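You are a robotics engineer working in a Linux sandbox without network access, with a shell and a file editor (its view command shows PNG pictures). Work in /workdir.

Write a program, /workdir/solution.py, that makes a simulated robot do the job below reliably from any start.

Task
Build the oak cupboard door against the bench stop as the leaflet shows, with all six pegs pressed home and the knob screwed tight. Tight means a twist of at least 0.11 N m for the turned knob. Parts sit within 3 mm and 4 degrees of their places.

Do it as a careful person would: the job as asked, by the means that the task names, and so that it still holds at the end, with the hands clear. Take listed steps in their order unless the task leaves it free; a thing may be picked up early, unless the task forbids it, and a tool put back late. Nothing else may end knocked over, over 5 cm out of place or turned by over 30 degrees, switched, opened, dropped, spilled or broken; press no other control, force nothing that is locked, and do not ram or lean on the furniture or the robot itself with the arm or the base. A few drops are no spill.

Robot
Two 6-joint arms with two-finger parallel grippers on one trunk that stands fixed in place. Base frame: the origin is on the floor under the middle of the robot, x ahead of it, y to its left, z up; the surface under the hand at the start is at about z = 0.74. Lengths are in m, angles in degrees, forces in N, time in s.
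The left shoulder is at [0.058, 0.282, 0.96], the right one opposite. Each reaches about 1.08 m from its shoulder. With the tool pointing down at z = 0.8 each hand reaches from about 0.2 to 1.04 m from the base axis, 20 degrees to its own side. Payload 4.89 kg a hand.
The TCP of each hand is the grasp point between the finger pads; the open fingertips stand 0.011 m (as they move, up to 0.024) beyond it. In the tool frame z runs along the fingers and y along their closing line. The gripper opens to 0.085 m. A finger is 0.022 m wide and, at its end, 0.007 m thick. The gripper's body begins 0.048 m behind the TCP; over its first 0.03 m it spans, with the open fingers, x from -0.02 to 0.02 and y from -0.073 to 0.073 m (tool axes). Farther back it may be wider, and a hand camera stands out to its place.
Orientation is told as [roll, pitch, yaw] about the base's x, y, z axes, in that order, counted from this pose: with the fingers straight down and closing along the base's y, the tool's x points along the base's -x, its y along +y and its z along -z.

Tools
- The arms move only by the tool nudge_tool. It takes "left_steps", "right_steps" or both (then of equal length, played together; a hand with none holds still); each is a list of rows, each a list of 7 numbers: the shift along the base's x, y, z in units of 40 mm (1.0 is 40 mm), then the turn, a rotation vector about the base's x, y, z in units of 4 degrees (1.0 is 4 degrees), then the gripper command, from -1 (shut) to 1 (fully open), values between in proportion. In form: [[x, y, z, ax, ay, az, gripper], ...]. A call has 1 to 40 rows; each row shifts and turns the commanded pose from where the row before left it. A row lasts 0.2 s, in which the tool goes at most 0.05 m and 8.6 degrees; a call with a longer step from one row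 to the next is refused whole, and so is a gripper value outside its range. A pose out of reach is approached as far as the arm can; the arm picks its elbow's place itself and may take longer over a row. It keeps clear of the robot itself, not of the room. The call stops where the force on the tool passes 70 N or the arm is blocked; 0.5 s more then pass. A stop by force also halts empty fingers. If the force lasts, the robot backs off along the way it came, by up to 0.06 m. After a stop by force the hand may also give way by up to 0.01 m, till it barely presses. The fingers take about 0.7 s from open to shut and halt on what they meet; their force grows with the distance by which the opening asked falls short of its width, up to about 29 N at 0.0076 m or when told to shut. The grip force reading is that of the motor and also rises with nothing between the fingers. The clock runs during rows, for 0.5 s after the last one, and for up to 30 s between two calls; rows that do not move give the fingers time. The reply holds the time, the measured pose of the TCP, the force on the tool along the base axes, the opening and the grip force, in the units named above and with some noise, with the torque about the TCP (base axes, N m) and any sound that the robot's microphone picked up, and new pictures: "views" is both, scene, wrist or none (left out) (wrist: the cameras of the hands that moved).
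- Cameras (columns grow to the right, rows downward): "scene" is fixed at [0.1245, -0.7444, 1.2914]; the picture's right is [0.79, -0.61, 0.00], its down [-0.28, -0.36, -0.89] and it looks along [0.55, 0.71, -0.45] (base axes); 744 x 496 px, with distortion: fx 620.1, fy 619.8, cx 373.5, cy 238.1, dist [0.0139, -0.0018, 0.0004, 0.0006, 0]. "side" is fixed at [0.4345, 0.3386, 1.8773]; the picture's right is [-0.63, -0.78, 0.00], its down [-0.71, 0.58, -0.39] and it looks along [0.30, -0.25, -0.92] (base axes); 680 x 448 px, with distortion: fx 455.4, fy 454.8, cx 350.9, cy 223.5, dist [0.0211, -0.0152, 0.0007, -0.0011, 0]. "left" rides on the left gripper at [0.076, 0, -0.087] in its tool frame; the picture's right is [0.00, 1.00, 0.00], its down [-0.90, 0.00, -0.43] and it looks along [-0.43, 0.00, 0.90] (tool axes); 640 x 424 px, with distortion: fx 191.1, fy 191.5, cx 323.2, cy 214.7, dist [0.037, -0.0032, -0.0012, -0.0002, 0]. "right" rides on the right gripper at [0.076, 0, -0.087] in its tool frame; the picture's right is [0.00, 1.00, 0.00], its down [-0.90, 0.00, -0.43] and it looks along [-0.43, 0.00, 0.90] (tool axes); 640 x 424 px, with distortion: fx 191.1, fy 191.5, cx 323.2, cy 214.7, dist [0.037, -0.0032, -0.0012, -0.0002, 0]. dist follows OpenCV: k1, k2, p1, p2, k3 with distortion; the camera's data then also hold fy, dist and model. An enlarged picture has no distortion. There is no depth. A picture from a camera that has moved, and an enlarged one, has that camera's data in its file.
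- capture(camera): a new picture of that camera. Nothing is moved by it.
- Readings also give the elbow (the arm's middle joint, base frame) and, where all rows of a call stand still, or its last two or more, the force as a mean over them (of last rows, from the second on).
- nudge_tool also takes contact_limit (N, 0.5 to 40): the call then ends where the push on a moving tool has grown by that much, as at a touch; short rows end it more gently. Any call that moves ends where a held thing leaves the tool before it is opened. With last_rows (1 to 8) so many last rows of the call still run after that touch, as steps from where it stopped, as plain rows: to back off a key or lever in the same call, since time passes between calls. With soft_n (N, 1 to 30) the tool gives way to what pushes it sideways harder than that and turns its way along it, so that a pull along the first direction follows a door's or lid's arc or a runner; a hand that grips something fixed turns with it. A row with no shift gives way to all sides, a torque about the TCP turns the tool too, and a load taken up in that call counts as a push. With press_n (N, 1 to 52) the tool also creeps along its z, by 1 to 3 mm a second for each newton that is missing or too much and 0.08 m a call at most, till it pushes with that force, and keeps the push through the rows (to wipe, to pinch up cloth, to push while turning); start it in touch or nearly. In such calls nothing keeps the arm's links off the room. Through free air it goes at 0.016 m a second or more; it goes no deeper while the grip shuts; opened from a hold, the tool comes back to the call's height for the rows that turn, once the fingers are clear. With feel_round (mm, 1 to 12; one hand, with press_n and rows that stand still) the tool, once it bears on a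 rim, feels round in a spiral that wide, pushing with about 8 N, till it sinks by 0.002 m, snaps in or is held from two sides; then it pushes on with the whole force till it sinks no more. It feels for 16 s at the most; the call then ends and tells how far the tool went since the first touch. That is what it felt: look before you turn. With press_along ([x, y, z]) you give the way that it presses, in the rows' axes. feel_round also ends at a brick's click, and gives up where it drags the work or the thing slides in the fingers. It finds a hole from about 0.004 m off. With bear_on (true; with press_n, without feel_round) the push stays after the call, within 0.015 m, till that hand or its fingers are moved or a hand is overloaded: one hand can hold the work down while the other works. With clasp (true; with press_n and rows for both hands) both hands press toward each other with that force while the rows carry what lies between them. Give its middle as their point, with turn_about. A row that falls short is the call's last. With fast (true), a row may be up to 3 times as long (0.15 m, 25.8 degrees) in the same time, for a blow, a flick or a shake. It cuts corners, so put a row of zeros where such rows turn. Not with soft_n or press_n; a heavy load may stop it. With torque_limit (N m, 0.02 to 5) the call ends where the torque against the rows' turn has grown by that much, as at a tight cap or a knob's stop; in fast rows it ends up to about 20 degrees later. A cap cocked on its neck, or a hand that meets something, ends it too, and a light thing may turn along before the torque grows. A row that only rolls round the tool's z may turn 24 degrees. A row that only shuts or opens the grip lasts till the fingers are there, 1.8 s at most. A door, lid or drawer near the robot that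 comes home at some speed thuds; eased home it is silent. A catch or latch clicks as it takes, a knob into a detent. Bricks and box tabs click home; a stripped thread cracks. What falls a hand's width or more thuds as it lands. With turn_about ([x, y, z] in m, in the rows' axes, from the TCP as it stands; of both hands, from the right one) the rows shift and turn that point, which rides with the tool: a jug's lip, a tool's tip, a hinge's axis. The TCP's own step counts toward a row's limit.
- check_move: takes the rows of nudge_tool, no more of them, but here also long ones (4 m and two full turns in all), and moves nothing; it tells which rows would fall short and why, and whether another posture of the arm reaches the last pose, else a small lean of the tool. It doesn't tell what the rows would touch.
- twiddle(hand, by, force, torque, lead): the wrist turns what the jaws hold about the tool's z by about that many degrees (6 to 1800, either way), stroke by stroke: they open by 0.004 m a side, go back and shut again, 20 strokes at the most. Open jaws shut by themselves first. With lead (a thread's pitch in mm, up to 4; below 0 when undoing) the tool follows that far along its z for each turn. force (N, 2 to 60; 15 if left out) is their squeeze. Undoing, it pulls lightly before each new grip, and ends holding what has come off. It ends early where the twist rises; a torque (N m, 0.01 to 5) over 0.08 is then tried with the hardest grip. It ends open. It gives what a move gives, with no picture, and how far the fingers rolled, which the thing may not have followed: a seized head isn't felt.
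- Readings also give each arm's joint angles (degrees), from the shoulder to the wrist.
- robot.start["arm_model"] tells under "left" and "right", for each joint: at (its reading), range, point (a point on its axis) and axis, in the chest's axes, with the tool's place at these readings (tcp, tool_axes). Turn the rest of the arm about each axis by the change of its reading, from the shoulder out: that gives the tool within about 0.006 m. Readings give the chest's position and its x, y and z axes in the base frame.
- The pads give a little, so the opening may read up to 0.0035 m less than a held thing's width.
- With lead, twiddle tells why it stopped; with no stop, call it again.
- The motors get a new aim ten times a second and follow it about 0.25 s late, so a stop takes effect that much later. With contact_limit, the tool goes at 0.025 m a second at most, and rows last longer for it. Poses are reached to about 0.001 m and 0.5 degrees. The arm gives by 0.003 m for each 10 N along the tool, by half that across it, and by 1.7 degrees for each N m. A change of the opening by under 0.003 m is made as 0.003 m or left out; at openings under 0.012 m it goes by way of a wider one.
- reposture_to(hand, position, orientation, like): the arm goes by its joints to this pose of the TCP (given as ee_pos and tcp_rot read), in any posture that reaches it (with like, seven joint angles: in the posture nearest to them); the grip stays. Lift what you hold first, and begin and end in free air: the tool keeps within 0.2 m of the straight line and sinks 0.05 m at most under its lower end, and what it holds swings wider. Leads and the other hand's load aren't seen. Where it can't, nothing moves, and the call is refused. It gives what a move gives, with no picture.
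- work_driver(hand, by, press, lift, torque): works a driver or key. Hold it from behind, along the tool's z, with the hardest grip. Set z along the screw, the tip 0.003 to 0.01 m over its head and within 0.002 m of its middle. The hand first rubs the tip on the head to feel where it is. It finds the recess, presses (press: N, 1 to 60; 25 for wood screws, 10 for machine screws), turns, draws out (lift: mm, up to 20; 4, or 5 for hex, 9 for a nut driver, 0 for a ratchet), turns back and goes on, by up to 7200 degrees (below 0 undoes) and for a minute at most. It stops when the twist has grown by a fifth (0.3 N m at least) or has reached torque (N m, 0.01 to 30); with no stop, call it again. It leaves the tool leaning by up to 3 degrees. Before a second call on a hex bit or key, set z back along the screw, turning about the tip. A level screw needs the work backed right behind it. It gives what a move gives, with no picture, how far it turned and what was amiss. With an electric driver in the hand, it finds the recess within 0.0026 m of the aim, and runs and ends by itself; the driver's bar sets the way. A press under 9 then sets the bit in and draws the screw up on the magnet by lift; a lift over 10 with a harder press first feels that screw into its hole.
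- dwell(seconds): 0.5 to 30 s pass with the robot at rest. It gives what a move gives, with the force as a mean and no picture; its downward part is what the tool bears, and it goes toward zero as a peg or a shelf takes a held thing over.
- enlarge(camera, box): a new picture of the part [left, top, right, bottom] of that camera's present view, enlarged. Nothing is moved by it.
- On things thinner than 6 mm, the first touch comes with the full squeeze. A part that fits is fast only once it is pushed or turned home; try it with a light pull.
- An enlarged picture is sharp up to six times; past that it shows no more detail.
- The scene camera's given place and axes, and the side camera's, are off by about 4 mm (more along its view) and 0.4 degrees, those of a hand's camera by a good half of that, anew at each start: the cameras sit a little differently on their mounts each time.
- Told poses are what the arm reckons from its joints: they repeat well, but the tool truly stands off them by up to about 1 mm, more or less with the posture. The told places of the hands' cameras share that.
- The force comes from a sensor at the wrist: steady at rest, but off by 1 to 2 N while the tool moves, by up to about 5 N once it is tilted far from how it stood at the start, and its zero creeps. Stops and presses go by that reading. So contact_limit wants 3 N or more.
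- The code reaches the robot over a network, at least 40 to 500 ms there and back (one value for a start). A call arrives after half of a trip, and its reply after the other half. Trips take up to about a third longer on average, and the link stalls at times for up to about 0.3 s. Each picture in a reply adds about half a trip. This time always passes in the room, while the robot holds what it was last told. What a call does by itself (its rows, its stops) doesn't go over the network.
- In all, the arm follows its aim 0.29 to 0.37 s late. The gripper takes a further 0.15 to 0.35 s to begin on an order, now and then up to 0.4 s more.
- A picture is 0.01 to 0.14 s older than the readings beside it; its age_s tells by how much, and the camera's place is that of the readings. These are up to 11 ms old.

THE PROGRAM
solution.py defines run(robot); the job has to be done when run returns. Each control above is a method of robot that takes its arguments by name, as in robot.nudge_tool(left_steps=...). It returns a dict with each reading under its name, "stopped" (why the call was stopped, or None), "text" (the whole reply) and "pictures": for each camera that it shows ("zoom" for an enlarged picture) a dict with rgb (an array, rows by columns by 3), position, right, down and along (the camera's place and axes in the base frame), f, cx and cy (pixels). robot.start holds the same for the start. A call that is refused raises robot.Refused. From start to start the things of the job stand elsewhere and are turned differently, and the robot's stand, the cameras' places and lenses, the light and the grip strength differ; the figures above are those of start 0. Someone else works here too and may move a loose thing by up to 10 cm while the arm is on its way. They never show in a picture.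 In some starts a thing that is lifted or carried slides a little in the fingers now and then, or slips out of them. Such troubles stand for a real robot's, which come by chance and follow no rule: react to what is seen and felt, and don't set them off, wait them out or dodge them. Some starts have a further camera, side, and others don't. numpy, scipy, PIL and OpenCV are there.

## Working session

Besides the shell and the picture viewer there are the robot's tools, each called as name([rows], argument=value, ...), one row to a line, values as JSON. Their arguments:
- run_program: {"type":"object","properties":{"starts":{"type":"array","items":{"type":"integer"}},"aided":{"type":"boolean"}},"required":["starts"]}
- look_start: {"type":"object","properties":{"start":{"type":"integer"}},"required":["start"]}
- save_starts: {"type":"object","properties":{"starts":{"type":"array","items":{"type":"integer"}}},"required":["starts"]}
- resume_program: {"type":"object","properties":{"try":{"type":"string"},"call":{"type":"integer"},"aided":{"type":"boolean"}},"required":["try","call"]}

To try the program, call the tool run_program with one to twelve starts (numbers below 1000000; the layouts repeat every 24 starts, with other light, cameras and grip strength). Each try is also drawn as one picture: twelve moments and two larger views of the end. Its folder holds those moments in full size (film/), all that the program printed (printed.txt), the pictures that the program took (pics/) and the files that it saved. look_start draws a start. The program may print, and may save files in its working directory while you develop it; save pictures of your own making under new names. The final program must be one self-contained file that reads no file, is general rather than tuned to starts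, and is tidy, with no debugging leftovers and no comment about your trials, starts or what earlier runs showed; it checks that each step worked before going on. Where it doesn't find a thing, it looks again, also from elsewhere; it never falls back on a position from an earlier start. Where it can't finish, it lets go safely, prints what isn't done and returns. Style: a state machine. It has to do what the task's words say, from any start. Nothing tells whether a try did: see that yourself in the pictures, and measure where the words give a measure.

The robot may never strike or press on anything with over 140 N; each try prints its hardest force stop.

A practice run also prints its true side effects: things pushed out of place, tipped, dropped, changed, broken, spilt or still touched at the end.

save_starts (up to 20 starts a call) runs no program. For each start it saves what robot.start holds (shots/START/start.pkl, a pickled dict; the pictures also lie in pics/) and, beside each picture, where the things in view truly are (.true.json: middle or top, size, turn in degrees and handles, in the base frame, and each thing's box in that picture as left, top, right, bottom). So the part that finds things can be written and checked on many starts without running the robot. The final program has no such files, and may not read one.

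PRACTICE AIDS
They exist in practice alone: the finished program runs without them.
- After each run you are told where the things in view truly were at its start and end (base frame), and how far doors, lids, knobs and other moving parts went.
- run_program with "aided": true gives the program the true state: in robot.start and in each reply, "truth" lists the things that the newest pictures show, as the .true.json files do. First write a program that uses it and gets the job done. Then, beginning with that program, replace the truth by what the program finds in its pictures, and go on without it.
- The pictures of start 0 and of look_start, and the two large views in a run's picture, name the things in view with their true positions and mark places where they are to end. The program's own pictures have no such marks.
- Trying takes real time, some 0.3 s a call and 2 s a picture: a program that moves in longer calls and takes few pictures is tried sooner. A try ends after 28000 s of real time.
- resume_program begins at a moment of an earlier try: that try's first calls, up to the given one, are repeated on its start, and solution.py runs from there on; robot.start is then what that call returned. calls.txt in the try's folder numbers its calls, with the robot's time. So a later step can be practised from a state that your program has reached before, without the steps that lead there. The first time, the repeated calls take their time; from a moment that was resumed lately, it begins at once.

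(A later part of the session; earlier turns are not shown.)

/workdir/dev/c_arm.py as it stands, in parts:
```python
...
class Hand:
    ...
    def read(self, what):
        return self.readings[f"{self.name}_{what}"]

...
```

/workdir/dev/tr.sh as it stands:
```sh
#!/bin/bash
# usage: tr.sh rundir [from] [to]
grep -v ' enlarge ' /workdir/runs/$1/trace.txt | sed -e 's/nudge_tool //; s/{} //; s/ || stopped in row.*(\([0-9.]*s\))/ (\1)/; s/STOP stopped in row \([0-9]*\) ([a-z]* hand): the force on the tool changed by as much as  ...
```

run_program(starts=[0])

```text
start 0: the program crashed; ended at 1 s after 1 calls; force stops 0; side effects: none; picture: runs/008_start0/film.png
truly, at the start (base frame, m): closing stile middle [0.544, 0.102, 0.755], turned 91.0 degrees; end rail middle [0.676, 0.403, 0.75], turned -6.0 degrees; middle rail middle [0.686, 0.007, 0.75], turned -59.0 degrees; end rail middle [0.897, 0.421, 0.75], turned 10.0 degrees; tongued board middle [0.57, -0.21, 0.75], turned 174.0 degrees; tongued board middle [0.566, -0.334, 0.75], turned -141.0 degrees; tongued board middle [0.658, -0.135, 0.75], turned 87.0 degrees; tongued board middle [0.685, -0.285, 0.75], turned -110.0 degrees; tongued board middle [0.73, -0.157, 0.75], turned -87.0 degrees; tongued board middle [0.883, -0.37, 0.75], turned -29.0 degrees; joint peg middle [0.745, 0.424, 0.747], turned 65.0 degrees; joint peg middle [0.853, 0.239, 0.747], turned -71.0 degrees; joint peg middle [0.779, 0.295, 0.762], turned -90.0 degrees; joint peg middle [0.821, 0.385, 0.762], turned -90.0 degrees; joint peg middle [0.821, 0.34, 0.762], turned -90.0 degrees; joint peg middle [0.915, 0.289, 0.747], turned 35.0 degrees
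truly, at the end (base frame, m): closing stile middle [0.544, 0.102, 0.755], turned 91.0 degrees; end rail middle [0.676, 0.403, 0.75], turned -6.0 degrees; middle rail middle [0.686, 0.007, 0.75], turned -59.0 degrees; end rail middle [0.897, 0.421, 0.75], turned 10.0 degrees; tongued board middle [0.57, -0.21, 0.75], turned 174.0 degrees; tongued board middle [0.566, -0.334, 0.75], turned -141.0 degrees; tongued board middle [0.658, -0.135, 0.75], turned 87.0 degrees; tongued board middle [0.685, -0.285, 0.75], turned -110.0 degrees; tongued board middle [0.73, -0.157, 0.75], turned -87.0 degrees; tongued board middle [0.883, -0.37, 0.75], turned -29.0 degrees; joint peg middle [0.745, 0.424, 0.747], turned 65.0 degrees; joint peg middle [0.853, 0.239, 0.747], turned -71.0 degrees; joint peg middle [0.779, 0.295, 0.762], turned -90.0 degrees; joint peg middle [0.821, 0.385, 0.762], turned -90.0 degrees; joint peg middle [0.821, 0.34, 0.762], turned -90.0 degrees; joint peg middle [0.915, 0.289, 0.747], turned 35.0 degrees
Traceback (most recent call last):
  File "solution.py", line 649, in run
    _run(L)
    ~~~~^^^
  File "solution.py", line 596, in run
    R.move(Aim((0.62,-0.25,0.95),90,60))
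    ~~~~~~^^^^^^^^^^^^^^^^^^^^^^^^^^^^^^
  File "solution.py", line 541, in move
    return self.play(self.rows(path, speed, still), **options)
           ~~~~~~~~~^^^^^^^^^^^^^^^^^^^^^^^^^^^^^^^^^^^^^^^^^^
  File "solution.py", line 534, in play
    reply = self.robot.nudge_tool(**{f"{self.name}_steps": part}, views="none", **options)
  File "solution.py", line 625, in call
    t = _tm.time(); r = fn(**kw); s.n += 1
                        ~~^^^^^^
Refused: 1.0023529411764702 is not a number from -1 to 1
```

```bash
cd /workdir; dev/tr.sh 008_start0
```

```text
(no output)
```

```bash
cd /workdir; ls; ls dev runs
```

```text
dev
ortho.py
ov.py
pics
runs
shots
solution.py
start0
tr.py
dev:
a_base.py
b_view.py
c_arm.py
devlog.py
e1.py
e2.py
e3.py
e4.py
e5.py
ecommon.py
lib0.py
meas.py
mont.py
t1.py
t2.py
t3.py
t4.py
t5.py
tr.sh

runs:
003_start0
004_start0
005_start24
005_start25
005_start26
005_start27
006_start0
007_start0
008_start0
```

```bash
cd /workdir/dev; cat a_base.py b_view.py
```

```text
"""Builds the oak cupboard door against the bench stop.

The hand cameras map the bench and measure every part; a state machine works
through the leaflet's steps and checks each one by sight and by touch.
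Lengths are in metres, angles in degrees, forces in newtons.
"""
import functools
import itertools
import math

import cv2
import numpy as np
from scipy import ndimage, optimize
from scipy.spatial.transform import Rotation

# ------------------------------------------------------------------ the kit
BENCH = 0.74                # height of the bench top
THICK = 0.021               # thickness of stiles, rails and boards
TOP = BENCH + THICK
WIDTH = 0.040               # their common width
TENON_TOP = 0.014           # upper face of tenons and tongues, over the bench
PITCH = 0.125               # from rail to rail
HOLE_IN = 0.015             # from a joint's face to its peg hole
HOLE_R = 0.0042
STILE_LEN = 0.290
STUD_AT = -0.0625           # the knob's stud, along the closing stile
RAIL_BODY, RAIL_LEN, TENON_WIDE = 0.1212, 0.178, 0.024
BOARD_BODY, BOARD_LEN = 0.084, 0.094
RACK_LEN, RACK_WIDE = 0.125, 0.070
RACK_HOLES = [(u, v) for u in (-0.045, 0.0, 0.045) for v in (-0.021, 0.021)]
PEG_LEN, HEAD_LEN, HEAD_R, SHANK_R = 0.036, 0.016, 0.0063, 0.0038
KNOB_R, KNOB_HIGH = 0.013, 0.025

UP = np.array([0.0, 0.0, 1.0])


# ------------------------------------------------------------------ geometry
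def wrap(angle, period=360.0):
    return (angle + period / 2) % period - period / 2


def heading(yaw):
    return np.array([math.cos(math.radians(yaw)), math.sin(math.radians(yaw)), 0.0])


def turn(rotvec):
    return cv2.Rodrigues(np.radians(np.array(rotvec, float)))[0]


def turn_between(start, end):
    return Rotation.from_matrix(end[:3, :3] @ start[:3, :3].T).as_rotvec(degrees=True)


def unit(vectors):
    return vectors / (np.linalg.norm(vectors, axis=-1, keepdims=True) + 1e-12)


def frame(origin=(0, 0, 0), axes=None):
    pose = np.eye(4)
    pose[:3, 3] = origin
    if axes is not None:
        pose[:3, :3] = axes
    return pose


def flat(x, y, yaw, z=BENCH):
    """The frame of something that lies level."""
    return frame((x, y, z), turn((0, 0, yaw)))


def nudged(pose, change):
    """The pose shifted and turned in its own axes."""
    return pose @ frame(change[:3], turn(change[3:]))


def apply(pose, points):
    return np.asarray(points, float) @ pose[:3, :3].T + pose[:3, 3]


def inverse(pose):
    return frame(-pose[:3, :3].T @ pose[:3, 3], pose[:3, :3].T)


def yaw_of(pose):
    return math.degrees(math.atan2(pose[1, 0], pose[0, 0]))


def box(pose, u0, u1, v0, v1):
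    """A rectangle of the pose's own plane, seen from above."""
    return apply(pose, [(u0, v0, 0), (u1, v0, 0), (u1, v1, 0), (u0, v1, 0)])[:, :2]


# ------------------------------------------------------------------ pictures
FULL_GAP = 0.085
FINGER_WIDE, FINGER_THICK = 0.022, 0.007


def finger_tip(gap):
    """How far the fingertips stand beyond the TCP at this opening."""
    return math.sqrt(0.058 ** 2 - (gap / 2 - 0.006) ** 2) - 0.0341


class View:
    """A picture of a hand camera; its pose follows that camera's calibration."""

    def __init__(self, picture, hand):
        self.rgb = np.asarray(picture["rgb"], np.uint8)
        self.f = float(picture["f"])
        self.centre = np.array([picture["cx"], picture["cy"]], float)
        axes = np.stack([picture["right"], picture["down"], picture["along"]], 1)
        self.told = frame(picture["position"], Rotation.from_matrix(axes).as_matrix())
        self.hand, self.told_tool, self.gap = hand, hand.told_pose, hand.gap

    @property
    def pose(self):
        return frame(self.hand.offset) @ nudged(self.told, self.hand.mount)

    @property
    def tool(self):
        return frame(self.hand.offset) @ self.told_tool

    @property
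    def eye(self):
        return self.pose[:3, 3]

    def red(self):
        return cv2.GaussianBlur(self.rgb[..., 0].astype(np.float32), (0, 0), 0.8)

    def tint(self):
        """Two measures of colour that shading leaves alone: how purple and how warm."""
        r, g, b = cv2.split(np.log(cv2.GaussianBlur(self.rgb.astype(np.float32), (0, 0), 1.0) + 4))
        return np.dstack([r + b - 2 * g, r - b])

    def walnut(self):
        """About 100 on the dark wood of pegs and knob, and 0 on bench and oak."""
        purple, warm = cv2.split(self.tint - self.hand.bench_tint)
        return 100 * np.clip(np.minimum(purple / 0.29, (warm - 0.1) / 0.46), -0.2, 1.1)

    def materials(self):
        """Layers that tell bench, oak, its lit upper faces, walnut and white paper."""
        purple, warm = cv2.split(self.tint - self.hand.bench_tint)
        bench = (np.abs(purple) < 0.11) & (np.abs(warm) < 0.2) & (self.red > 20)
        oak = (warm > 0.43) & (purple < 0.16) & (self.red > 15)
        light = self.red / np.median(self.red[bench] if bench.any() else self.red)
        paper = (purple > 0.11) & (np.abs(warm) < 0.25) & (light > 1.45)
        walnut = (self.walnut > 68) & (light < 1.9) & (self.red > 25)
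        return np.dstack([bench, oak, oak & (light > 1.45), walnut, paper]).astype(np.float32)

    def project(self, points, pose=None):
        local = apply(inverse(self.pose if pose is None else pose), points)
        return self.f * local[..., :2] / np.maximum(local[..., 2:], 1e-3) + self.centre

    def inside(self, pixels, margin=2):
        rows, columns = self.rgb.shape[:2]
        return ((pixels[..., 0] > margin) & (pixels[..., 0] < columns - 1 - margin)
                & (pixels[..., 1] > margin) & (pixels[..., 1] < rows - 1 - margin))

    def behind_gripper(self, points):
        to_tool = inverse(self.tool)
        local, eye = apply(to_tool, points), apply(to_tool, self.eye)
        hidden = np.zeros(local.shape[:-1], bool)
        for x in (0.0125, 0.0, -0.0125):
            share = (eye[0] - x) / np.maximum(eye[0] - local[..., 0], 1e-6)
            out = np.abs(eye[1] + share * (local[..., 1] - eye[1])) - self.gap / 2
            up = finger_tip(self.gap) - (eye[2] + share * (local[..., 2] - eye[2]))
            finger = (up > -0.002) & (out > -0.002) & (out < 0.010 + 1.5 * np.maximum(up - 0.012, 0))
            hidden |= (share < 1) & (finger | (up > 0.035))
        return hidden


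def sample(image, pixels):
    pixels = pixels.astype(np.float32)
    return cv2.remap(image, pixels[..., 0], pixels[..., 1], cv2.INTER_LINEAR,
                     borderMode=cv2.BORDER_REPLICATE)


class Outline:
    """Named points on a part's edges, with each edge's direction and its way to the dark side."""

    def __init__(self, points, tangents, normals, names):
        self.points = np.array(points, float)
        self.tangents = np.broadcast_to(tangents, self.points.shape)
        self.normals = np.broadcast_to(normals, self.points.shape)
        self.names = np.broadcast_to(names, len(self.points))

    def arrays(self):
        return self.points, self.tangents, self.normals, self.names

    def __add__(self, other):
        return Outline(*map(np.concatenate, zip(self.arrays(), other.arrays())))

    def where(self, keep):
        return Outline(*(a[keep] for a in self.arrays()))


def edge(name, start, end, z, step=0.0015):
    """A straight level edge; the bright face lies to its left."""
    start, end = np.array([*start, z]), np.array([*end, z])
    count = max(4, int(np.linalg.norm(end - start) / step))
    tangent = unit(end - start)
    return Outline(np.linspace(start, end, count + 2)[1:-1], tangent, np.cross(tangent, UP), name)


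def ring(name, u, v, z, radius, sign):
    ways = np.array([heading(a) for a in range(0, 360, 15)])
    return Outline(np.array([u, v, z]) + radius * ways, np.cross(UP, ways), sign * ways, name)


def long_sides(length, width=WIDTH, z=THICK, step=0.003):
    u, v = length / 2, width / 2
    return edge("right", (-u, -v), (u, -v), z, step) + edge("left", (u, v), (-u, v), z, step)


def ends(length, width=WIDTH, z=THICK):
    u, v = length / 2, width / 2
    return edge("front", (u, -v), (u, v), z) + edge("back", (-u, v), (-u, -v), z)


class Oak:
    """The shape of an oak part: its x runs along it, from its middle on the bench."""
    layer = "red"

    def __init__(self, body, length, width, outline, holes=(), hole_top=THICK):
        self.body, self.length, self.width, self.edges = body, length, width, outline
        for u, v in holes:
            self.edges += ring("hole", u, v, hole_top, HOLE_R, -1)

    def outline(self, eye):
        """The edges that the part's own body does not hide from the eye."""
        points = self.edges.points
        rise = (THICK - points[:, 2]) / (eye[2] - points[:, 2])
        crossing = points + rise[:, None] * (eye - points)
        return self.edges.where((points[:, 2] > THICK - 0.002)
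                                | (np.abs(crossing[:, 0]) > self.body / 2 + 0.001))


class Peg:
    """The shape of a peg: its x runs from the middle of its head to its tip."""
    layer = "walnut"
    PROFILE = {"head": ((-0.006, HEAD_R), (0.0075, HEAD_R)),
               "shank": ((0.0095, SHANK_R), (0.0215, SHANK_R)),
               "taper": ((0.023, 0.0036), (0.0272, 0.0023))}

    def outline(self, eye):
        axis = np.array([1.0, 0, 0])
        side = unit(np.cross(axis, eye))
        facing = np.cross(side, axis)
        parts = []
        for (name, ((a, ra), (b, rb))), sign in itertools.product(self.PROFILE.items(), (-1, 1)):
            start, end = a * axis + sign * ra * side, b * axis + sign * rb * side
            parts.append(Outline(np.linspace(start, end, round((b - a) / 0.0008)),
                                 unit(end - start), sign * side, name))
        for name, at, radius, sign in (("top", -HEAD_LEN / 2, 0.0045, -1),
                                       ("tip", PEG_LEN - HEAD_LEN / 2, 0.002, 1)):
            angles = np.radians(np.linspace(-40, 40, 9))[:, None]
            rim = -sign * np.sign(eye[0] - at) * facing * np.cos(angles) + side * np.sin(angles)
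            parts.append(Outline(at * axis + radius * rim, side, sign * axis, name))
        return sum(parts[1:], parts[0])


class Knob:
    """The shape of the upright knob, from its middle on the bench."""
    layer = "walnut"

    @staticmethod
    def outline(eye):
        rim = ring("rim", 0, 0, 0, KNOB_R, 1)
        towards = rim.normals @ unit(eye * (1, 1, 0))
        rim.points[:, 2] = np.where(towards > 0, KNOB_HIGH - 0.010, KNOB_HIGH - 0.003)
        return rim.where(towards < 0.75)


STILE_HOLES = [(k * PITCH, HOLE_IN - WIDTH / 2) for k in (-1, 0, 1)]
SHAPES = {
    # A stile's mortises open to its right side.
    "stile": Oak(STILE_LEN, STILE_LEN, WIDTH,
                 long_sides(STILE_LEN, step=0.005) + ends(STILE_LEN), STILE_HOLES),
    "rail": Oak(RAIL_BODY, RAIL_LEN, WIDTH,
                long_sides(RAIL_BODY) + ends(RAIL_LEN, TENON_WIDE - 0.005, TENON_TOP),
                [(k * (RAIL_BODY / 2 + HOLE_IN), 0) for k in (-1, 1)], TENON_TOP),
    "board": Oak(BOARD_BODY, BOARD_LEN, WIDTH,
                 long_sides(BOARD_BODY - 0.004, WIDTH - 0.001, THICK - 0.0005, 0.002)
                 + ends(BOARD_LEN, WIDTH - 0.006, TENON_TOP)),
    "rack": Oak(RACK_LEN, RACK_LEN, RACK_WIDE,
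                long_sides(RACK_LEN, RACK_WIDE) + ends(RACK_LEN, RACK_WIDE)),
    "peg": Peg(),
    "knob": Knob(),
}


class Edges:
    """For each point of a shape's outline, the nearby pixel where the picture drops most."""

    def __init__(self, view, shape, pose, reach):
        outline = shape.outline(apply(inverse(pose), view.eye))
        points = apply(pose, outline.points)
        at = view.project(points)
        shown = view.inside(at, 4) & ~view.behind_gripper(points)
        self.view, self.outline = view, outline.where(shown)
        points, at = points[shown], at[shown]
        tangent = unit(view.project(points + 1e-4 * self.outline.tangents @ pose[:3, :3].T) - at)
        outward = (view.project(points + 1e-4 * self.outline.normals @ pose[:3, :3].T) - at) / 1e-4
        across = tangent[:, ::-1] * (1, -1)
        stretch = np.sum(outward * across, 1)
        self.across, self.stretch = across * np.sign(stretch)[:, None], np.abs(stretch) + 1e-6
        self.pixel, self.good = at, np.zeros(len(at), bool)
        if len(at):
            self.search(getattr(view, shape.layer), tangent, np.clip(reach * self.stretch, 2.5, 80))

    def search(self, image, tangent, span):
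        steps = np.arange(-2 * math.ceil(span.max()) - 4, 2 * math.ceil(span.max()) + 5) / 2
        line = self.pixel[:, None] + steps[None, :, None] * self.across[:, None]
        profile = sum(sample(image, line + k * tangent[:, None]) for k in (-1, 0, 1)) / 3
        drop = -ndimage.gaussian_filter1d(profile, 1.5, axis=1, order=1)
        near = np.abs(steps)[None] / span[:, None]
        score = drop * np.where(near <= 1, 1 - 0.35 * near ** 2, 0) * self.view.inside(line)
        best, index = np.clip(score.argmax(1), 1, len(steps) - 2), np.arange(len(span))
        before, peak, after = (drop[index, best + k] for k in (-1, 0, 1))
        fraction = 0.5 * (before - after) / np.minimum(before - 2 * peak + after, -1e-6)
        inner = profile[index, np.maximum(best - 6, 0)]
        self.good = (peak >= np.maximum(before, after)) & (peak > 0.8 + 0.012 * inner)
        self.pixel = self.pixel + (steps[best] + 0.5 * np.clip(fraction, -1, 1))[:, None] * self.across

    def misfit(self, pose):
        """How far each outline point lies from its edge in the picture, in metres."""
        at = self.view.project(apply(pose, self.outline.points))
        return np.sum((at - self.pixel) * self.across, 1) / self.stretch


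def robust_solve(residuals, spread, scale, start):
    """Least squares that ignores outliers; an unknown with a spread of 0 stays as it is."""
    spread, x = np.asarray(spread, float), np.array(start, float)
    free = np.flatnonzero(spread)
    for _ in range(5):
        r = residuals(x)
        jacobian = np.stack([(residuals(x + 1e-3 * spread * np.eye(len(x))[k]) - r) / 1e-3
                             for k in free], 1)
        weight = 1 / (1 + (r / scale) ** 2) ** 2 / scale ** 2
        normal = jacobian.T @ (jacobian * weight[:, None]) + np.eye(len(free))
        slope = jacobian.T @ (r * weight) + x[free] / spread[free]
        x[free] -= np.linalg.solve(normal, slope) * spread[free]
    return x


LEVEL = (0.01, 0.01, 0, 0, 0, 10)


class Fit:
    """A shape moved onto the edges in the pictures, and how much of it matches there."""

    def __init__(self, views, shape, pose, reach=0.005, spread=LEVEL):
        change = np.zeros(6)
        for limit in (reach, reach, max(reach / 2, 0.0015), 0.0015, 0.001):
            found = [Edges(view, shape, nudged(pose, change), limit) for view in views]
            if sum(f.good.sum() for f in found) < 10:
                break
            change = robust_solve(
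                lambda x: np.concatenate([f.misfit(nudged(pose, x))[f.good] for f in found]),
                spread, limit / 2, change)
        self.pose = nudged(pose, change)
        self.names = np.concatenate([f.outline.names for f in found])
        self.hit = np.concatenate([
            f.good & (np.abs(f.misfit(self.pose)) < np.maximum(6e-4, 1 / f.stretch)) for f in found])

    def share(self, *names):
        chosen = np.isin(self.names, names) if names else np.ones(len(self.names), bool)
        return float(self.hit[chosen].mean()) if chosen.sum() >= 4 else 0.0
```

```bash
cd /workdir/dev; cat c_arm.py ecommon.py e5.py devlog.py tr.sh
```

```text
# ------------------------------------------------------------------ the arms
FINGERS_DOWN = np.diag([-1.0, 1.0, -1.0])
CAMERA_ON_TOOL = frame((0.076, 0, -0.087), Rotation.from_matrix(
    [[0, -0.9026, -0.4305], [1, 0, 0], [0, -0.4305, 0.9026]]).as_matrix())
LENS_F, LENS_CENTRE, PICTURE = 191.1, np.array([323.2, 214.7]), np.array([640, 424])


class Trouble(Exception):
    """A step did not go as it should; the state machine decides what follows."""


class Aim:
    """A tool pose. The yaw is not wrapped, so that it tells the wrist's way round. A tilt
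    points the fingers away from the camera's side, a lean along their closing line."""

    def __init__(self, point, yaw=0.0, tilt=0.0, lean=0.0):
        self.point = np.array(point, float)
        self.yaw, self.tilt, self.lean = float(yaw), float(tilt), float(lean)

    @property
    def angles(self):
        return np.array([self.yaw, self.tilt, self.lean])

    def axes(self):
        return (turn((0, 0, self.yaw)) @ turn((0, -self.tilt, 0))
                @ turn((self.lean, 0, 0)) @ FINGERS_DOWN)

    @property
    def pose(self):
        return frame(self.point, self.axes)

    def moved(self, shift):
        return Aim(self.point + shift, *self.angles)

    def raised(self, height):
        return self.moved(height * UP)

    def at_height(self, z):
        return self.raised(z - self.point[2])

    def towards(self, other, share):
        return Aim(self.point + share * (other.point - self.point),
                   *(self.angles + share * (other.angles - self.angles)))

    @staticmethod
    def of(pose, near_yaw):
        axes = pose[:3, :3] @ FINGERS_DOWN
        yaw = math.degrees(math.atan2(axes[1, 0], axes[0, 0]))
        return Aim(pose[:3, 3], near_yaw + wrap(yaw - near_yaw), math.degrees(math.asin(axes[2, 0])),
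                   math.degrees(math.atan2(axes[2, 1], axes[2, 2])))

    @staticmethod
    def placing(local, point, *angles):
        """The aim that brings a point of the tool frame to a point of the room."""
        return Aim(np.asarray(point) - Aim((0, 0, 0), *angles).axes @ local, *angles)

    @staticmethod
    def camera_at(point, *angles):
        return Aim.placing(CAMERA_ON_TOOL[:3, 3], point, *angles)


class Hand:
    """One arm with its gripper and camera."""

    def __init__(self, robot, readings, name):
        self.robot, self.readings, self.name = robot, readings, name
        self.side = 1 if name == "left" else -1
        self.base = np.array(readings["chest position"]) + (0.06, 0.42 * self.side, 0)
        self.mount = np.zeros(6)            # how the camera sits off its told place
        self.offset = np.zeros(3)           # how the tool stands off its told place
        self.bench_tint = np.zeros(2, np.float32)
        self.opening = self.gap
        self.commanded = self.told_pose

    def read(self, what):
        return self.readings[f"{self.name}_{what}"]

    @property
    def told_pose(self):
        axes = Rotation.from_euler("xyz", self.read("tcp_rot"), degrees=True).as_matrix()
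        return frame(self.read("ee_pos"), axes @ FINGERS_DOWN)

    @property
    def pose(self):
        return frame(self.offset) @ self.told_pose

    @property
    def aim(self):
        joints = self.read("joint angles")
        return Aim.of(self.pose, self.side * (joints[6] - joints[0]))

    @property
    def gap(self):
        return self.read("finger_gap")

    @property
    def force(self):
        return np.array(self.read("wrist_force"))

    def wrist(self, aim):
        """The arm's swing, its first wrist joint's place and the way from there to the next."""
        centre = aim.point - 0.242 * aim.axes[:, 2] - self.base
        swing = math.degrees(math.atan2(centre[1], centre[0])
                             + self.side * math.asin(0.134 / max(math.hypot(*centre[:2]), 0.2)))
        (x, y, z), (lx, ly, _) = aim.axes[:, 2], heading(swing + 90)
        return swing, centre, np.array([-z * ly, z * lx, x * ly - y * lx])

    def slack(self, aim):
        """How much room the arm has left at this aim, in metres; below 0 it cannot get there."""
        swing, centre, link = self.wrist(aim)
        size = math.sqrt(link @ link)
        if size < 0.4:
            return -1.0
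        link = link / size
        roll = math.degrees(math.atan2(-aim.axes[:, 1] @ link, -aim.axes[:, 0] @ link))
        roll = aim.yaw - swing + wrap(roll - aim.yaw + swing)
        joint = centre - 0.1 * link
        stretch = math.hypot(joint @ heading(swing), joint[2])
        return min(0.808 - stretch, stretch - 0.24, (167 - abs(roll)) * 0.002)

    def reaches(self, *aims):
        return all(self.slack(aim) >= 0 for aim in aims)

    def rows(self, path, speed, still, count=None):
        """Rows from the commanded pose through the aims, eased at both ends of each leg."""
        grip = 2 * self.opening / FULL_GAP - 1
        last = frame(self.offset) @ self.commanded
        aims, rows = [Aim.of(last, self.aim.yaw), *path], []
        for a, b in zip(aims, aims[1:]):
            cost = max(np.linalg.norm(b.point - a.point) / (0.2 * speed),
                       np.linalg.norm(b.angles - a.angles) / 7.5, 1e-6)
            sizes = np.ones(count or math.ceil(cost + (cost > 2)))
            if len(sizes) > 3 and not count:
                sizes[[0, -1]] = 0.5
            for share in np.cumsum(sizes) / sizes.sum():
                pose = a.towards(b, share).pose
                rows.append([*((pose[:3, 3] - last[:3, 3]) / 0.04).tolist(),
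                             *(turn_between(last, pose) / 4).tolist(), grip])
                last = pose
        return rows + [[0.0] * 6 + [grip]] * still

    def note(self, reply, rows=()):
        """Takes in a reply and keeps track of the commanded pose, which the robot does not tell."""
        self.readings.update({k: v for k, v in reply.items() if k != "pictures"})
        now, sent = self.told_pose, self.commanded
        for row in rows:
            sent = frame(sent[:3, 3] + 0.04 * np.array(row[:3]), turn(4 * np.array(row[3:6])) @ sent[:3, :3])
        shift, spin = now[:3, 3] - sent[:3, 3], turn_between(sent, now)
        if reply["stopped"] or not rows:
            trust = 1.0
        elif np.linalg.norm(self.force) > 6:
            trust = 0.0
        else:
            trust = 0.35 if np.linalg.norm(shift) < 0.002 and np.linalg.norm(spin) < 1 else 1.0
        self.commanded = frame(sent[:3, 3] + trust * shift, turn(trust * spin) @ sent[:3, :3])
        return reply["stopped"]

    def play(self, rows, **options):
        for first in range(0, len(rows), 40):
            part = rows[first:first + 40]
            reply = self.robot.nudge_tool(**{f"{self.name}_steps": part}, views="none", **options)
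            if self.note(reply, () if "press_n" in options else part):
                return reply["stopped"]
        return None

    def move(self, *path, speed=0.22, still=1, **options):
        """Goes through the aims; gives the reason if the move was stopped."""
        return self.play(self.rows(path, speed, still), **options)

    def set_gap(self, gap):
        self.opening = min(max(gap, 0.0), FULL_GAP)
        return self.play(self.rows([], 1, 1))

    def look(self, points, least_zoom=1.0):
        """An enlarged picture that just holds the points."""
        camera = nudged(self.pose @ CAMERA_ON_TOOL, self.mount)
        local = apply(inverse(camera), np.reshape(points, (-1, 3)))
        pixels = LENS_F * local[:, :2] / np.maximum(local[:, 2:], 0.01) + LENS_CENTRE
        pixels = np.clip(pixels, 0, PICTURE)
        low, high = pixels.min(0), pixels.max(0)
        size = PICTURE * np.clip(((high - low) / PICTURE).max(), 1 / 6, 1 / least_zoom)
        corner = np.clip((low + high - size) / 2, 0, PICTURE - size)
        return self.enlarge([*corner, *(corner + size)])

    def enlarge(self, part):
        reply = self.robot.enlarge(camera=self.name, box=[int(round(v)) for v in part])
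        return View(reply["pictures"]["zoom"], self)


import pickle
def setup(robot):
    rd=dict(robot.start); L=Hand(robot,rd,'left'); R=Hand(robot,rd,'right')
    L.mount=np.array([2.08e-3,1.29e-3,-6.82e-3,0.072,-0.028,-0.096]); R.mount=np.array([2.95e-3,2.11e-3,1.98e-3,0.177,-0.183,-0.009])
    # stile frame: x=-Y, y=+X
    L.offset=np.array([-0.00114,-0.00192,0.0007]); R.offset=np.array([0.00014,-0.00107,0.0001])
    return L,R
DOOR=flat(0.809,0.049,0)
def draw(v,shape,pose,name):
    im=v.rgb.copy(); o=shape.outline(apply(inverse(pose),v.eye)); P=apply(pose,o.points); hid=v.behind_gripper(P)
    for p,hd in zip(v.project(P),hid):
        if abs(p).max()<5000: cv2.circle(im,(int(p[0]*16),int(p[1]*16)),16,(255,0,0) if hd else (0,255,0),-1,shift=4)
    cv2.imwrite(name+'.png',im[...,::-1])
def show(p): return f'{p[0,3]*1000:.1f} {p[1,3]*1000:.1f} {p[2,3]*1000:.1f} yaw {yaw_of(p):.2f} pitch {np.degrees(np.arcsin(p[2,0])):.1f}'
def corners(pose,l,w): return apply(pose,[(u*l/2,v*w/2,THICK) for u in(-1,1) for v in(-1,1)])
N=[0]
def measure(h,kind,pose,reach=0.005,spread=LEVEL):
    s=SHAPES[kind]; v=h.look(corners(pose,s.length+0.02,s.width+0.02),1.3); f=Fit([v],s,pose,reach,spread); N[0]+=1
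    draw(v,s,f.pose,f'm{N[0]:02d}'); print('fit',N[0],kind,show(inverse(DOOR)@f.pose),{str(n):round(f.share(n),2) for n in np.unique(f.names)}); return f.pose
GZ=BENCH+0.003+finger_tip(0.04)
def pick(h,kind,pose,yaw,off=0):
    h.opening=0.06
    h.move(h.aim.at_height(0.86),Aim((*pose[:2,3],0.84),yaw),still=2)
    pose=measure(h,kind,pose)
    a=Aim((*apply(pose,(off,0,0))[:2],GZ),yaw+wrap(yaw_of(pose)-yaw,180))
    h.move(a.raised(0.03)); h.move(a,contact_limit=5,still=0); h.set_gap(0)
    held=inverse(h.pose)@flat(*apply(a.pose,(0,0,0))[:2]-off*heading(yaw_of(pose))[:2],a.yaw+round(wrap(yaw_of(pose)-a.yaw)/180)*180)
    return held
def place_aim(h,held,target,near): return Aim.of(target@inverse(held),near)
def level(p): return flat(p[0,3],p[1,3],yaw_of(p))
def run(robot):
    L,R=setup(robot)
    # gripper portraits
    R.move(Aim((0.62,-0.25,0.95),90,60))
    for k,(yaw,g) in enumerate(((0,0.0),(90,0.013),(90,0.055))):
        L.opening=g; L.move(Aim((0.62,0.02,0.93),yaw),still=5)
        v=R.look([(0.62+u,0.02,0.93+w) for u in(-0.12,0.12) for w in(-0.04,0.17)]); pickle.dump((v.rgb,v.f,v.centre,v.pose,L.pose,L.gap),open(f'g{k}.pkl','wb'))
    R.move(Aim((0.55,-0.45,0.95)))
    h=L
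    held=pick(h,'rail',flat(0.686,0.007,31),31)
    t=DOOR@flat(-RAIL_LEN/2-0.005,0,0,0); a=place_aim(h,held,t,0)
    h.move(h.aim.raised(0.035),a.raised(0.035),a.raised(0.008))
    p=measure(h,'rail',h.pose@held,0.004,(0.005,0.001,0.003,0.5,3,1))
    held=inverse(h.pose)@p
    h.move(a.raised(-0.003),contact_limit=5,still=0); h.move(still=2)
    p=measure(h,'rail',level(h.pose@held)); held=inverse(h.pose)@p
    a=place_aim(h,held,t,0); h.move(a.raised(0.0003))
    for k in range(8):
        h.move(a.moved((0.005*(k+1),0,0.0003)),speed=0.02,still=3)
        if h.force[0]<-25: break
    p=measure(h,'rail',level(h.pose@held))
    h.set_gap(0.06); h.move(h.aim.raised(0.06),still=2)
    p=measure(h,'rail',p)

# ---- dev only
import pickle as _pk, time as _tm
class _Logged:
    def __init__(s, robot):
        s._r = robot; s.start = robot.start; s.Refused = robot.Refused; s.n = 0; s.log = []; s.f = open('trace.txt', 'w')
    def __getattr__(s, name):
        fn = getattr(s._r, name)
        def call(**kw):
            t = _tm.time(); r = fn(**kw); s.n += 1
            o = {k: v for k, v in kw.items() if not k.endswith('_steps') and k != 'views'}
            line = f'#{s.n} {name} {o}'
            for h in ('left', 'right'):
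                if h + '_steps' in kw or kw.get('hand') == h:
                    if h + '_steps' in kw:
                        a = np.array(kw[h + '_steps']); line += f' {h[0].upper()} n{len(a)} d{np.round(a[:, :3].sum(0) * 40, 1).tolist()} g{a[-1, 6]:.2f}'
                    line += f" -> {r[h + '_ee_pos']} {r[h + '_tcp_rot']} F{r[h + '_wrist_force']} T{r[h + '_ft_torque']} gap {r[h + '_finger_gap']} gf {r[h + '_gripper_force']}"
            if 'time' in r: line += f" t={r['time']}"
            if r.get('stopped'): line += f" STOP {r['stopped']}"
            extra = [l for l in r['text'].split('\n') if not l.startswith(('time', 'left_', 'right_', 'chest', 'left joints', 'right joints')) and 'times; it has' not in l]
            if extra: line += ' || ' + ' / '.join(extra)
            s.f.write(line + f' ({_tm.time() - t:.1f}s)\n'); s.f.flush()
            s.log.append((s.n, name, kw, {k: v for k, v in r.items() if k != 'pictures'}))
            return r
        return call
_run = run
_print = print
def run(robot):
    global print
    L = _Logged(robot)
    def print(*a):
        L.f.write('>> ' + ' '.join(str(x) for x in a) + '\n'); L.f.flush()
    try:
        _run(L)
    finally:
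        _pk.dump(L.log, open('log.pkl', 'wb'))
#!/bin/bash
# usage: tr.sh rundir [from] [to]
grep -v ' enlarge ' /workdir/runs/$1/trace.txt | sed -e 's/nudge_tool //; s/{} //; s/ || stopped in row.*(\([0-9.]*s\))/ (\1)/; s/STOP stopped in row \([0-9]*\) ([a-z]* hand): the force on the tool changed by as much as was asked; the commanded pose now lies on the row.s line, as far along as the tool got/TOUCH/; s/, /,/g; s/ T\[[^]]*\]//; s/ ([0-9.]*s)$//; s/.contact_limit.: /cl/' | awk -v a=${2:-0} -v b=${3:-99999} '/^#/{n=substr($1,2)+0} n>=a&&n<=b' | cut -c1-${W:-260}
```

```bash
cd /workdir/dev; sed -i 's/self.opening = self.gap$/self.opening = min(self.gap, FULL_GAP)/' c_arm.py; cat a_base.py b_view.py c_arm.py ecommon.py e5.py devlog.py > ../solution.py; python3 -c "import ast;ast.parse(open('/workdir/solution.py').read())"; ls ../start0/pics
```

```text
000_left.json
000_left.png
000_right.json
000_right.png
000_scene.json
000_scene.png
000_side.json
000_side.png
```

run_program(starts=[0])

```text
start 0: the program ran to its end; ended at 65 s after 31 calls; force stops 0; side effects: none; picture: runs/009_start0/film.png
truly, at the start (base frame, m): closing stile middle [0.544, 0.102, 0.755], turned 91.0 degrees; end rail middle [0.676, 0.403, 0.75], turned -6.0 degrees; middle rail middle [0.686, 0.007, 0.75], turned -59.0 degrees; end rail middle [0.897, 0.421, 0.75], turned 10.0 degrees; tongued board middle [0.57, -0.21, 0.75], turned 174.0 degrees; tongued board middle [0.566, -0.334, 0.75], turned -141.0 degrees; tongued board middle [0.658, -0.135, 0.75], turned 87.0 degrees; tongued board middle [0.685, -0.285, 0.75], turned -110.0 degrees; tongued board middle [0.73, -0.157, 0.75], turned -87.0 degrees; tongued board middle [0.883, -0.37, 0.75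], turned -29.0 degrees; joint peg middle [0.745, 0.424, 0.747], turned 65.0 degrees; joint peg middle [0.853, 0.239, 0.747], turned -71.0 degrees; joint peg middle [0.779, 0.295, 0.762], turned -90.0 degrees; joint peg middle [0.821, 0.385, 0.762], turned -90.0 degrees; joint peg middle [0.821, 0.34, 0.762], turned -90.0 degrees; joint peg middle [0.915, 0.289, 0.747], turned 35.0 degrees
truly, at the end (base frame, m): closing stile middle [0.544, 0.102, 0.755], turned 91.0 degrees; end rail middle [0.676, 0.403, 0.75], turned -6.0 degrees; middle rail middle [0.75, 0.05, 0.75], turned -90.0 degrees; end rail middle [0.897, 0.421, 0.75], turned 10.0 degrees; tongued board middle [0.57, -0.21, 0.75], turned 174.0 degrees; tongued board middle [0.566, -0.334, 0.75], turned -141.0 degrees; tongued board middle [0.658, -0.135, 0.75], turned 87.0 degrees; tongued board middle [0.685, -0.285, 0.75], turned -110.0 degrees; tongued board middle [0.73, -0.157, 0.75], turned -87.0 degrees; tongued board middle [0.883, -0.37, 0.75], turned -29.0 degrees; joint peg middle [0.745, 0.424, 0.747], turned 65.0 degrees; joint peg middle [0.853, 0.239, 0.747], turned -71.0 degrees; joint peg middle [0.779, 0.295, 0.762], turned -90.0 degrees; joint peg middle [0.821, 0.385, 0.762], turned -90.0 degrees; joint peg middle [0.821, 0.34, 0.762], turned -90.0 degrees; joint peg middle [0.915, 0.289, 0.747], turned 35.0 degrees
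```

View /workdir/start0/pics/000_side.png

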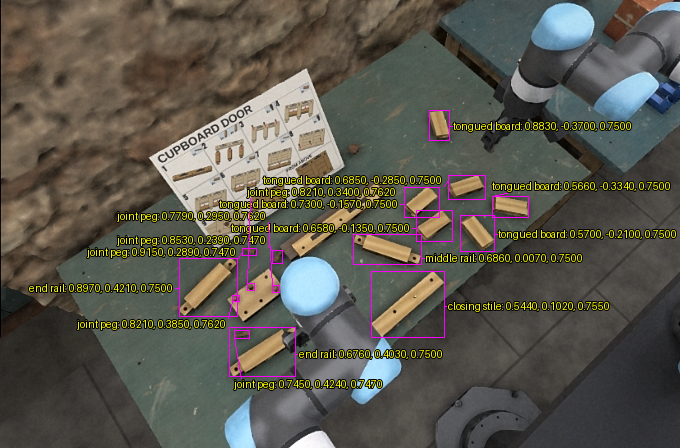

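```bash
cd /workdir/dev; ./tr.sh 009_start0; ls ../runs/009_start0
```

```text
#1 R n17 d[-24.5,-2.2,-135.9] g1.00 -> [0.6199,-0.2482,0.9493] [0.2,-59.8,89.7] F[-2.0,2.2,-1.7] gap 0.0851 gf 0.0 t=4.3
#2 L n13 d[31.4,-256.9,-90.2] g-1.00 -> [0.6209,0.0221,0.9294] [0.0,0.2,0.2] F[0.3,0.0,-0.4] gap 0.0 gf 22.2 t=8.1
#4 L n18 d[0.1,-0.1,-0.0] g-0.69 -> [0.6208,0.022,0.9294] [0.2,0.1,89.8] F[0.2,0.4,-0.3] gap 0.0129 gf 0.0 t=13.5
#6 L n6 d[0.1,-0.0,-0.0] g0.29 -> [0.6208,0.022,0.9294] [0.2,0.1,89.8] F[-0.3,0.2,-0.3] gap 0.0548 gf 0.0 t=16.5
#8 R n17 d[-70.0,-200.3,0.2] g1.00 -> [0.5501,-0.4492,0.9497] [0.1,-0.2,0.0] F[0.7,0.8,-0.1] gap 0.0851 gf 0.0 t=21.8
#9 L n13 d[66.1,-13.0,-90.0] g0.41 -> [0.6872,0.0092,0.8394] [-0.1,0.0,31.2] F[-0.3,0.1,0.8] gap 0.0599 gf 0.1 t=25.5
>> fit 1 rail -123.3 -42.7 0.0 yaw 30.99 pitch 0.0 {'back': 1.0,'hole': 0.49,'left': 0.93,'right': 0.93}
#11 L n3 d[-0.4,-0.8,-44.9] g0.41 -> [0.6865,0.0083,0.7947] [-0.1,0.0,31.2] F[0.0,-0.1,-0.2] gap 0.0599 gf 0.0 t=28.0
#12 {cl5} L n1 d[0.1,-0.0,-30.1] g0.41 -> [0.6864,0.0084,0.7644] [-0.1,0.0,31.2] F[0.4,-0.3,0.4] gap 0.0599 gf 0.0 t=30.4
#13 L n1 d[0.0,0.0,0.0] g-1.00 -> [0.6864,0.0084,0.7646] [-0.1,0.0,31.0] F[0.7,0.3,0.1] gap 0.04 gf 29.0 t=33.0
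#14 L n9 d[29.3,43.0,8.1] g-1.00 -> [0.7158,0.0517,0.7724] [-0.2,-0.2,0.2] F[-0.1,0.1,-1.1] gap 0.04 gf 28.6 t=36.0
>> fit 2 rail -94.2 1.1 8.0 yaw 0.15 pitch 0.8 {'back': 1.0,'hole': 0.67,'left': 0.88,'right': 0.83}
#16 {cl5} L n1 d[0.0,-0.1,-10.9] g-1.00 -> [0.7162,0.0517,0.7644] [-0.2,-0.2,-0.3] F[-0.3,0.7,1.6] gap 0.04 gf 28.5 t=38.5 TOUCH
#17 L n2 d[0.0,0.0,0.0] g-1.00 -> [0.7162,0.0517,0.7644] [-0.2,-0.3,-0.3] F[0.4,0.7,1.0] gap 0.04 gf 28.6 t=40.0
>> fit 3 rail -94.2 1.2 0.0 yaw -0.21 pitch 0.0 {'back': 0.92,'hole': 0.5,'left': 0.94,'right': 0.89}
#19 L n2 d[0.2,-1.2,0.3] g-1.00 -> [0.7163,0.0502,0.7643] [-0.2,-0.3,-0.3] F[-0.2,0.7,-0.4] gap 0.04 gf 28.9 t=42.3
#20 L n5 d[5.0,0.1,0.1] g-1.00 -> [0.7211,0.0502,0.7649] [-0.2,-0.3,0.2] F[-0.2,0.3,-1.4] gap 0.04 gf 29.1 t=44.4
#21 L n5 d[5.1,0.1,-0.1] g-1.00 -> [0.7264,0.0505,0.765] [-0.2,-0.2,0.2] F[0.9,-0.3,-1.4] gap 0.04 gf 29.2 t=46.5
#22 L n5 d[5.0,0.0,-0.1] g-1.00 -> [0.7306,0.051,0.7645] [-0.2,-0.3,0.1] F[0.8,-0.8,-1.3] gap 0.04 gf 28.5 t=48.7
#23 L n5 d[5.3,-0.2,0.1] g-1.00 -> [0.7369,0.0508,0.7644] [-0.1,-0.2,-0.3] F[0.3,0.0,-0.9] gap 0.04 gf 28.7 t=50.8
#24 L n5 d[4.8,-0.1,0.1] g-1.00 -> [0.7414,0.0506,0.7646] [-0.1,-0.2,-0.3] F[-0.3,-0.4,-0.8] gap 0.04 gf 28.5 t=53.0
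#25 L n5 d[5.0,-0.0,0.0] g-1.00 -> [0.746,0.05,0.7645] [-0.2,-0.3,0.2] F[-0.4,-0.6,-1.1] gap 0.04 gf 28.4 t=55.1
#26 L n5 d[5.1,0.2,0.1] g-1.00 -> [0.7505,0.0508,0.7647] [-0.1,-0.1,0.0] F[-3.6,0.2,-1.9] gap 0.04 gf 28.6 t=57.2
#27 L n5 d[5.3,-0.1,0.0] g-1.00 -> [0.751,0.0509,0.7645] [0.0,0.6,0.1] F[-19.8,2.7,2.7] gap 0.04 gf 28.3 t=59.3
>> fit 4 rail -59.8 0.6 0.0 yaw 0.00 pitch 0.0 {'back': 1.0,'hole': 0.5,'left': 1.0,'right': 0.79}
#29 L n1 d[0.0,0.0,0.0] g0.41 -> [0.751,0.0509,0.7646] [0.0,0.6,0.1] F[-0.2,0.3,-0.2] gap 0.0603 gf 0.1 t=62.3
#30 L n4 d[0.0,0.0,60.0] g0.41 -> [0.7566,0.0506,0.8255] [-0.3,-0.3,0.1] F[-0.2,0.1,-0.7] gap 0.0603 gf 0.1 t=64.2
>> fit 5 rail -59.5 0.3 0.0 yaw 0.01 pitch 0.0 {'back': 1.0,'hole': 0.58,'left': 0.88,'right': 0.78}
calls.txt
film
film.png
g0.pkl
g1.pkl
g2.pkl
log.pkl
m01.png
m02.png
m03.png
m04.png
m05.png
pics
printed.txt
solution.py
trace.txt
```

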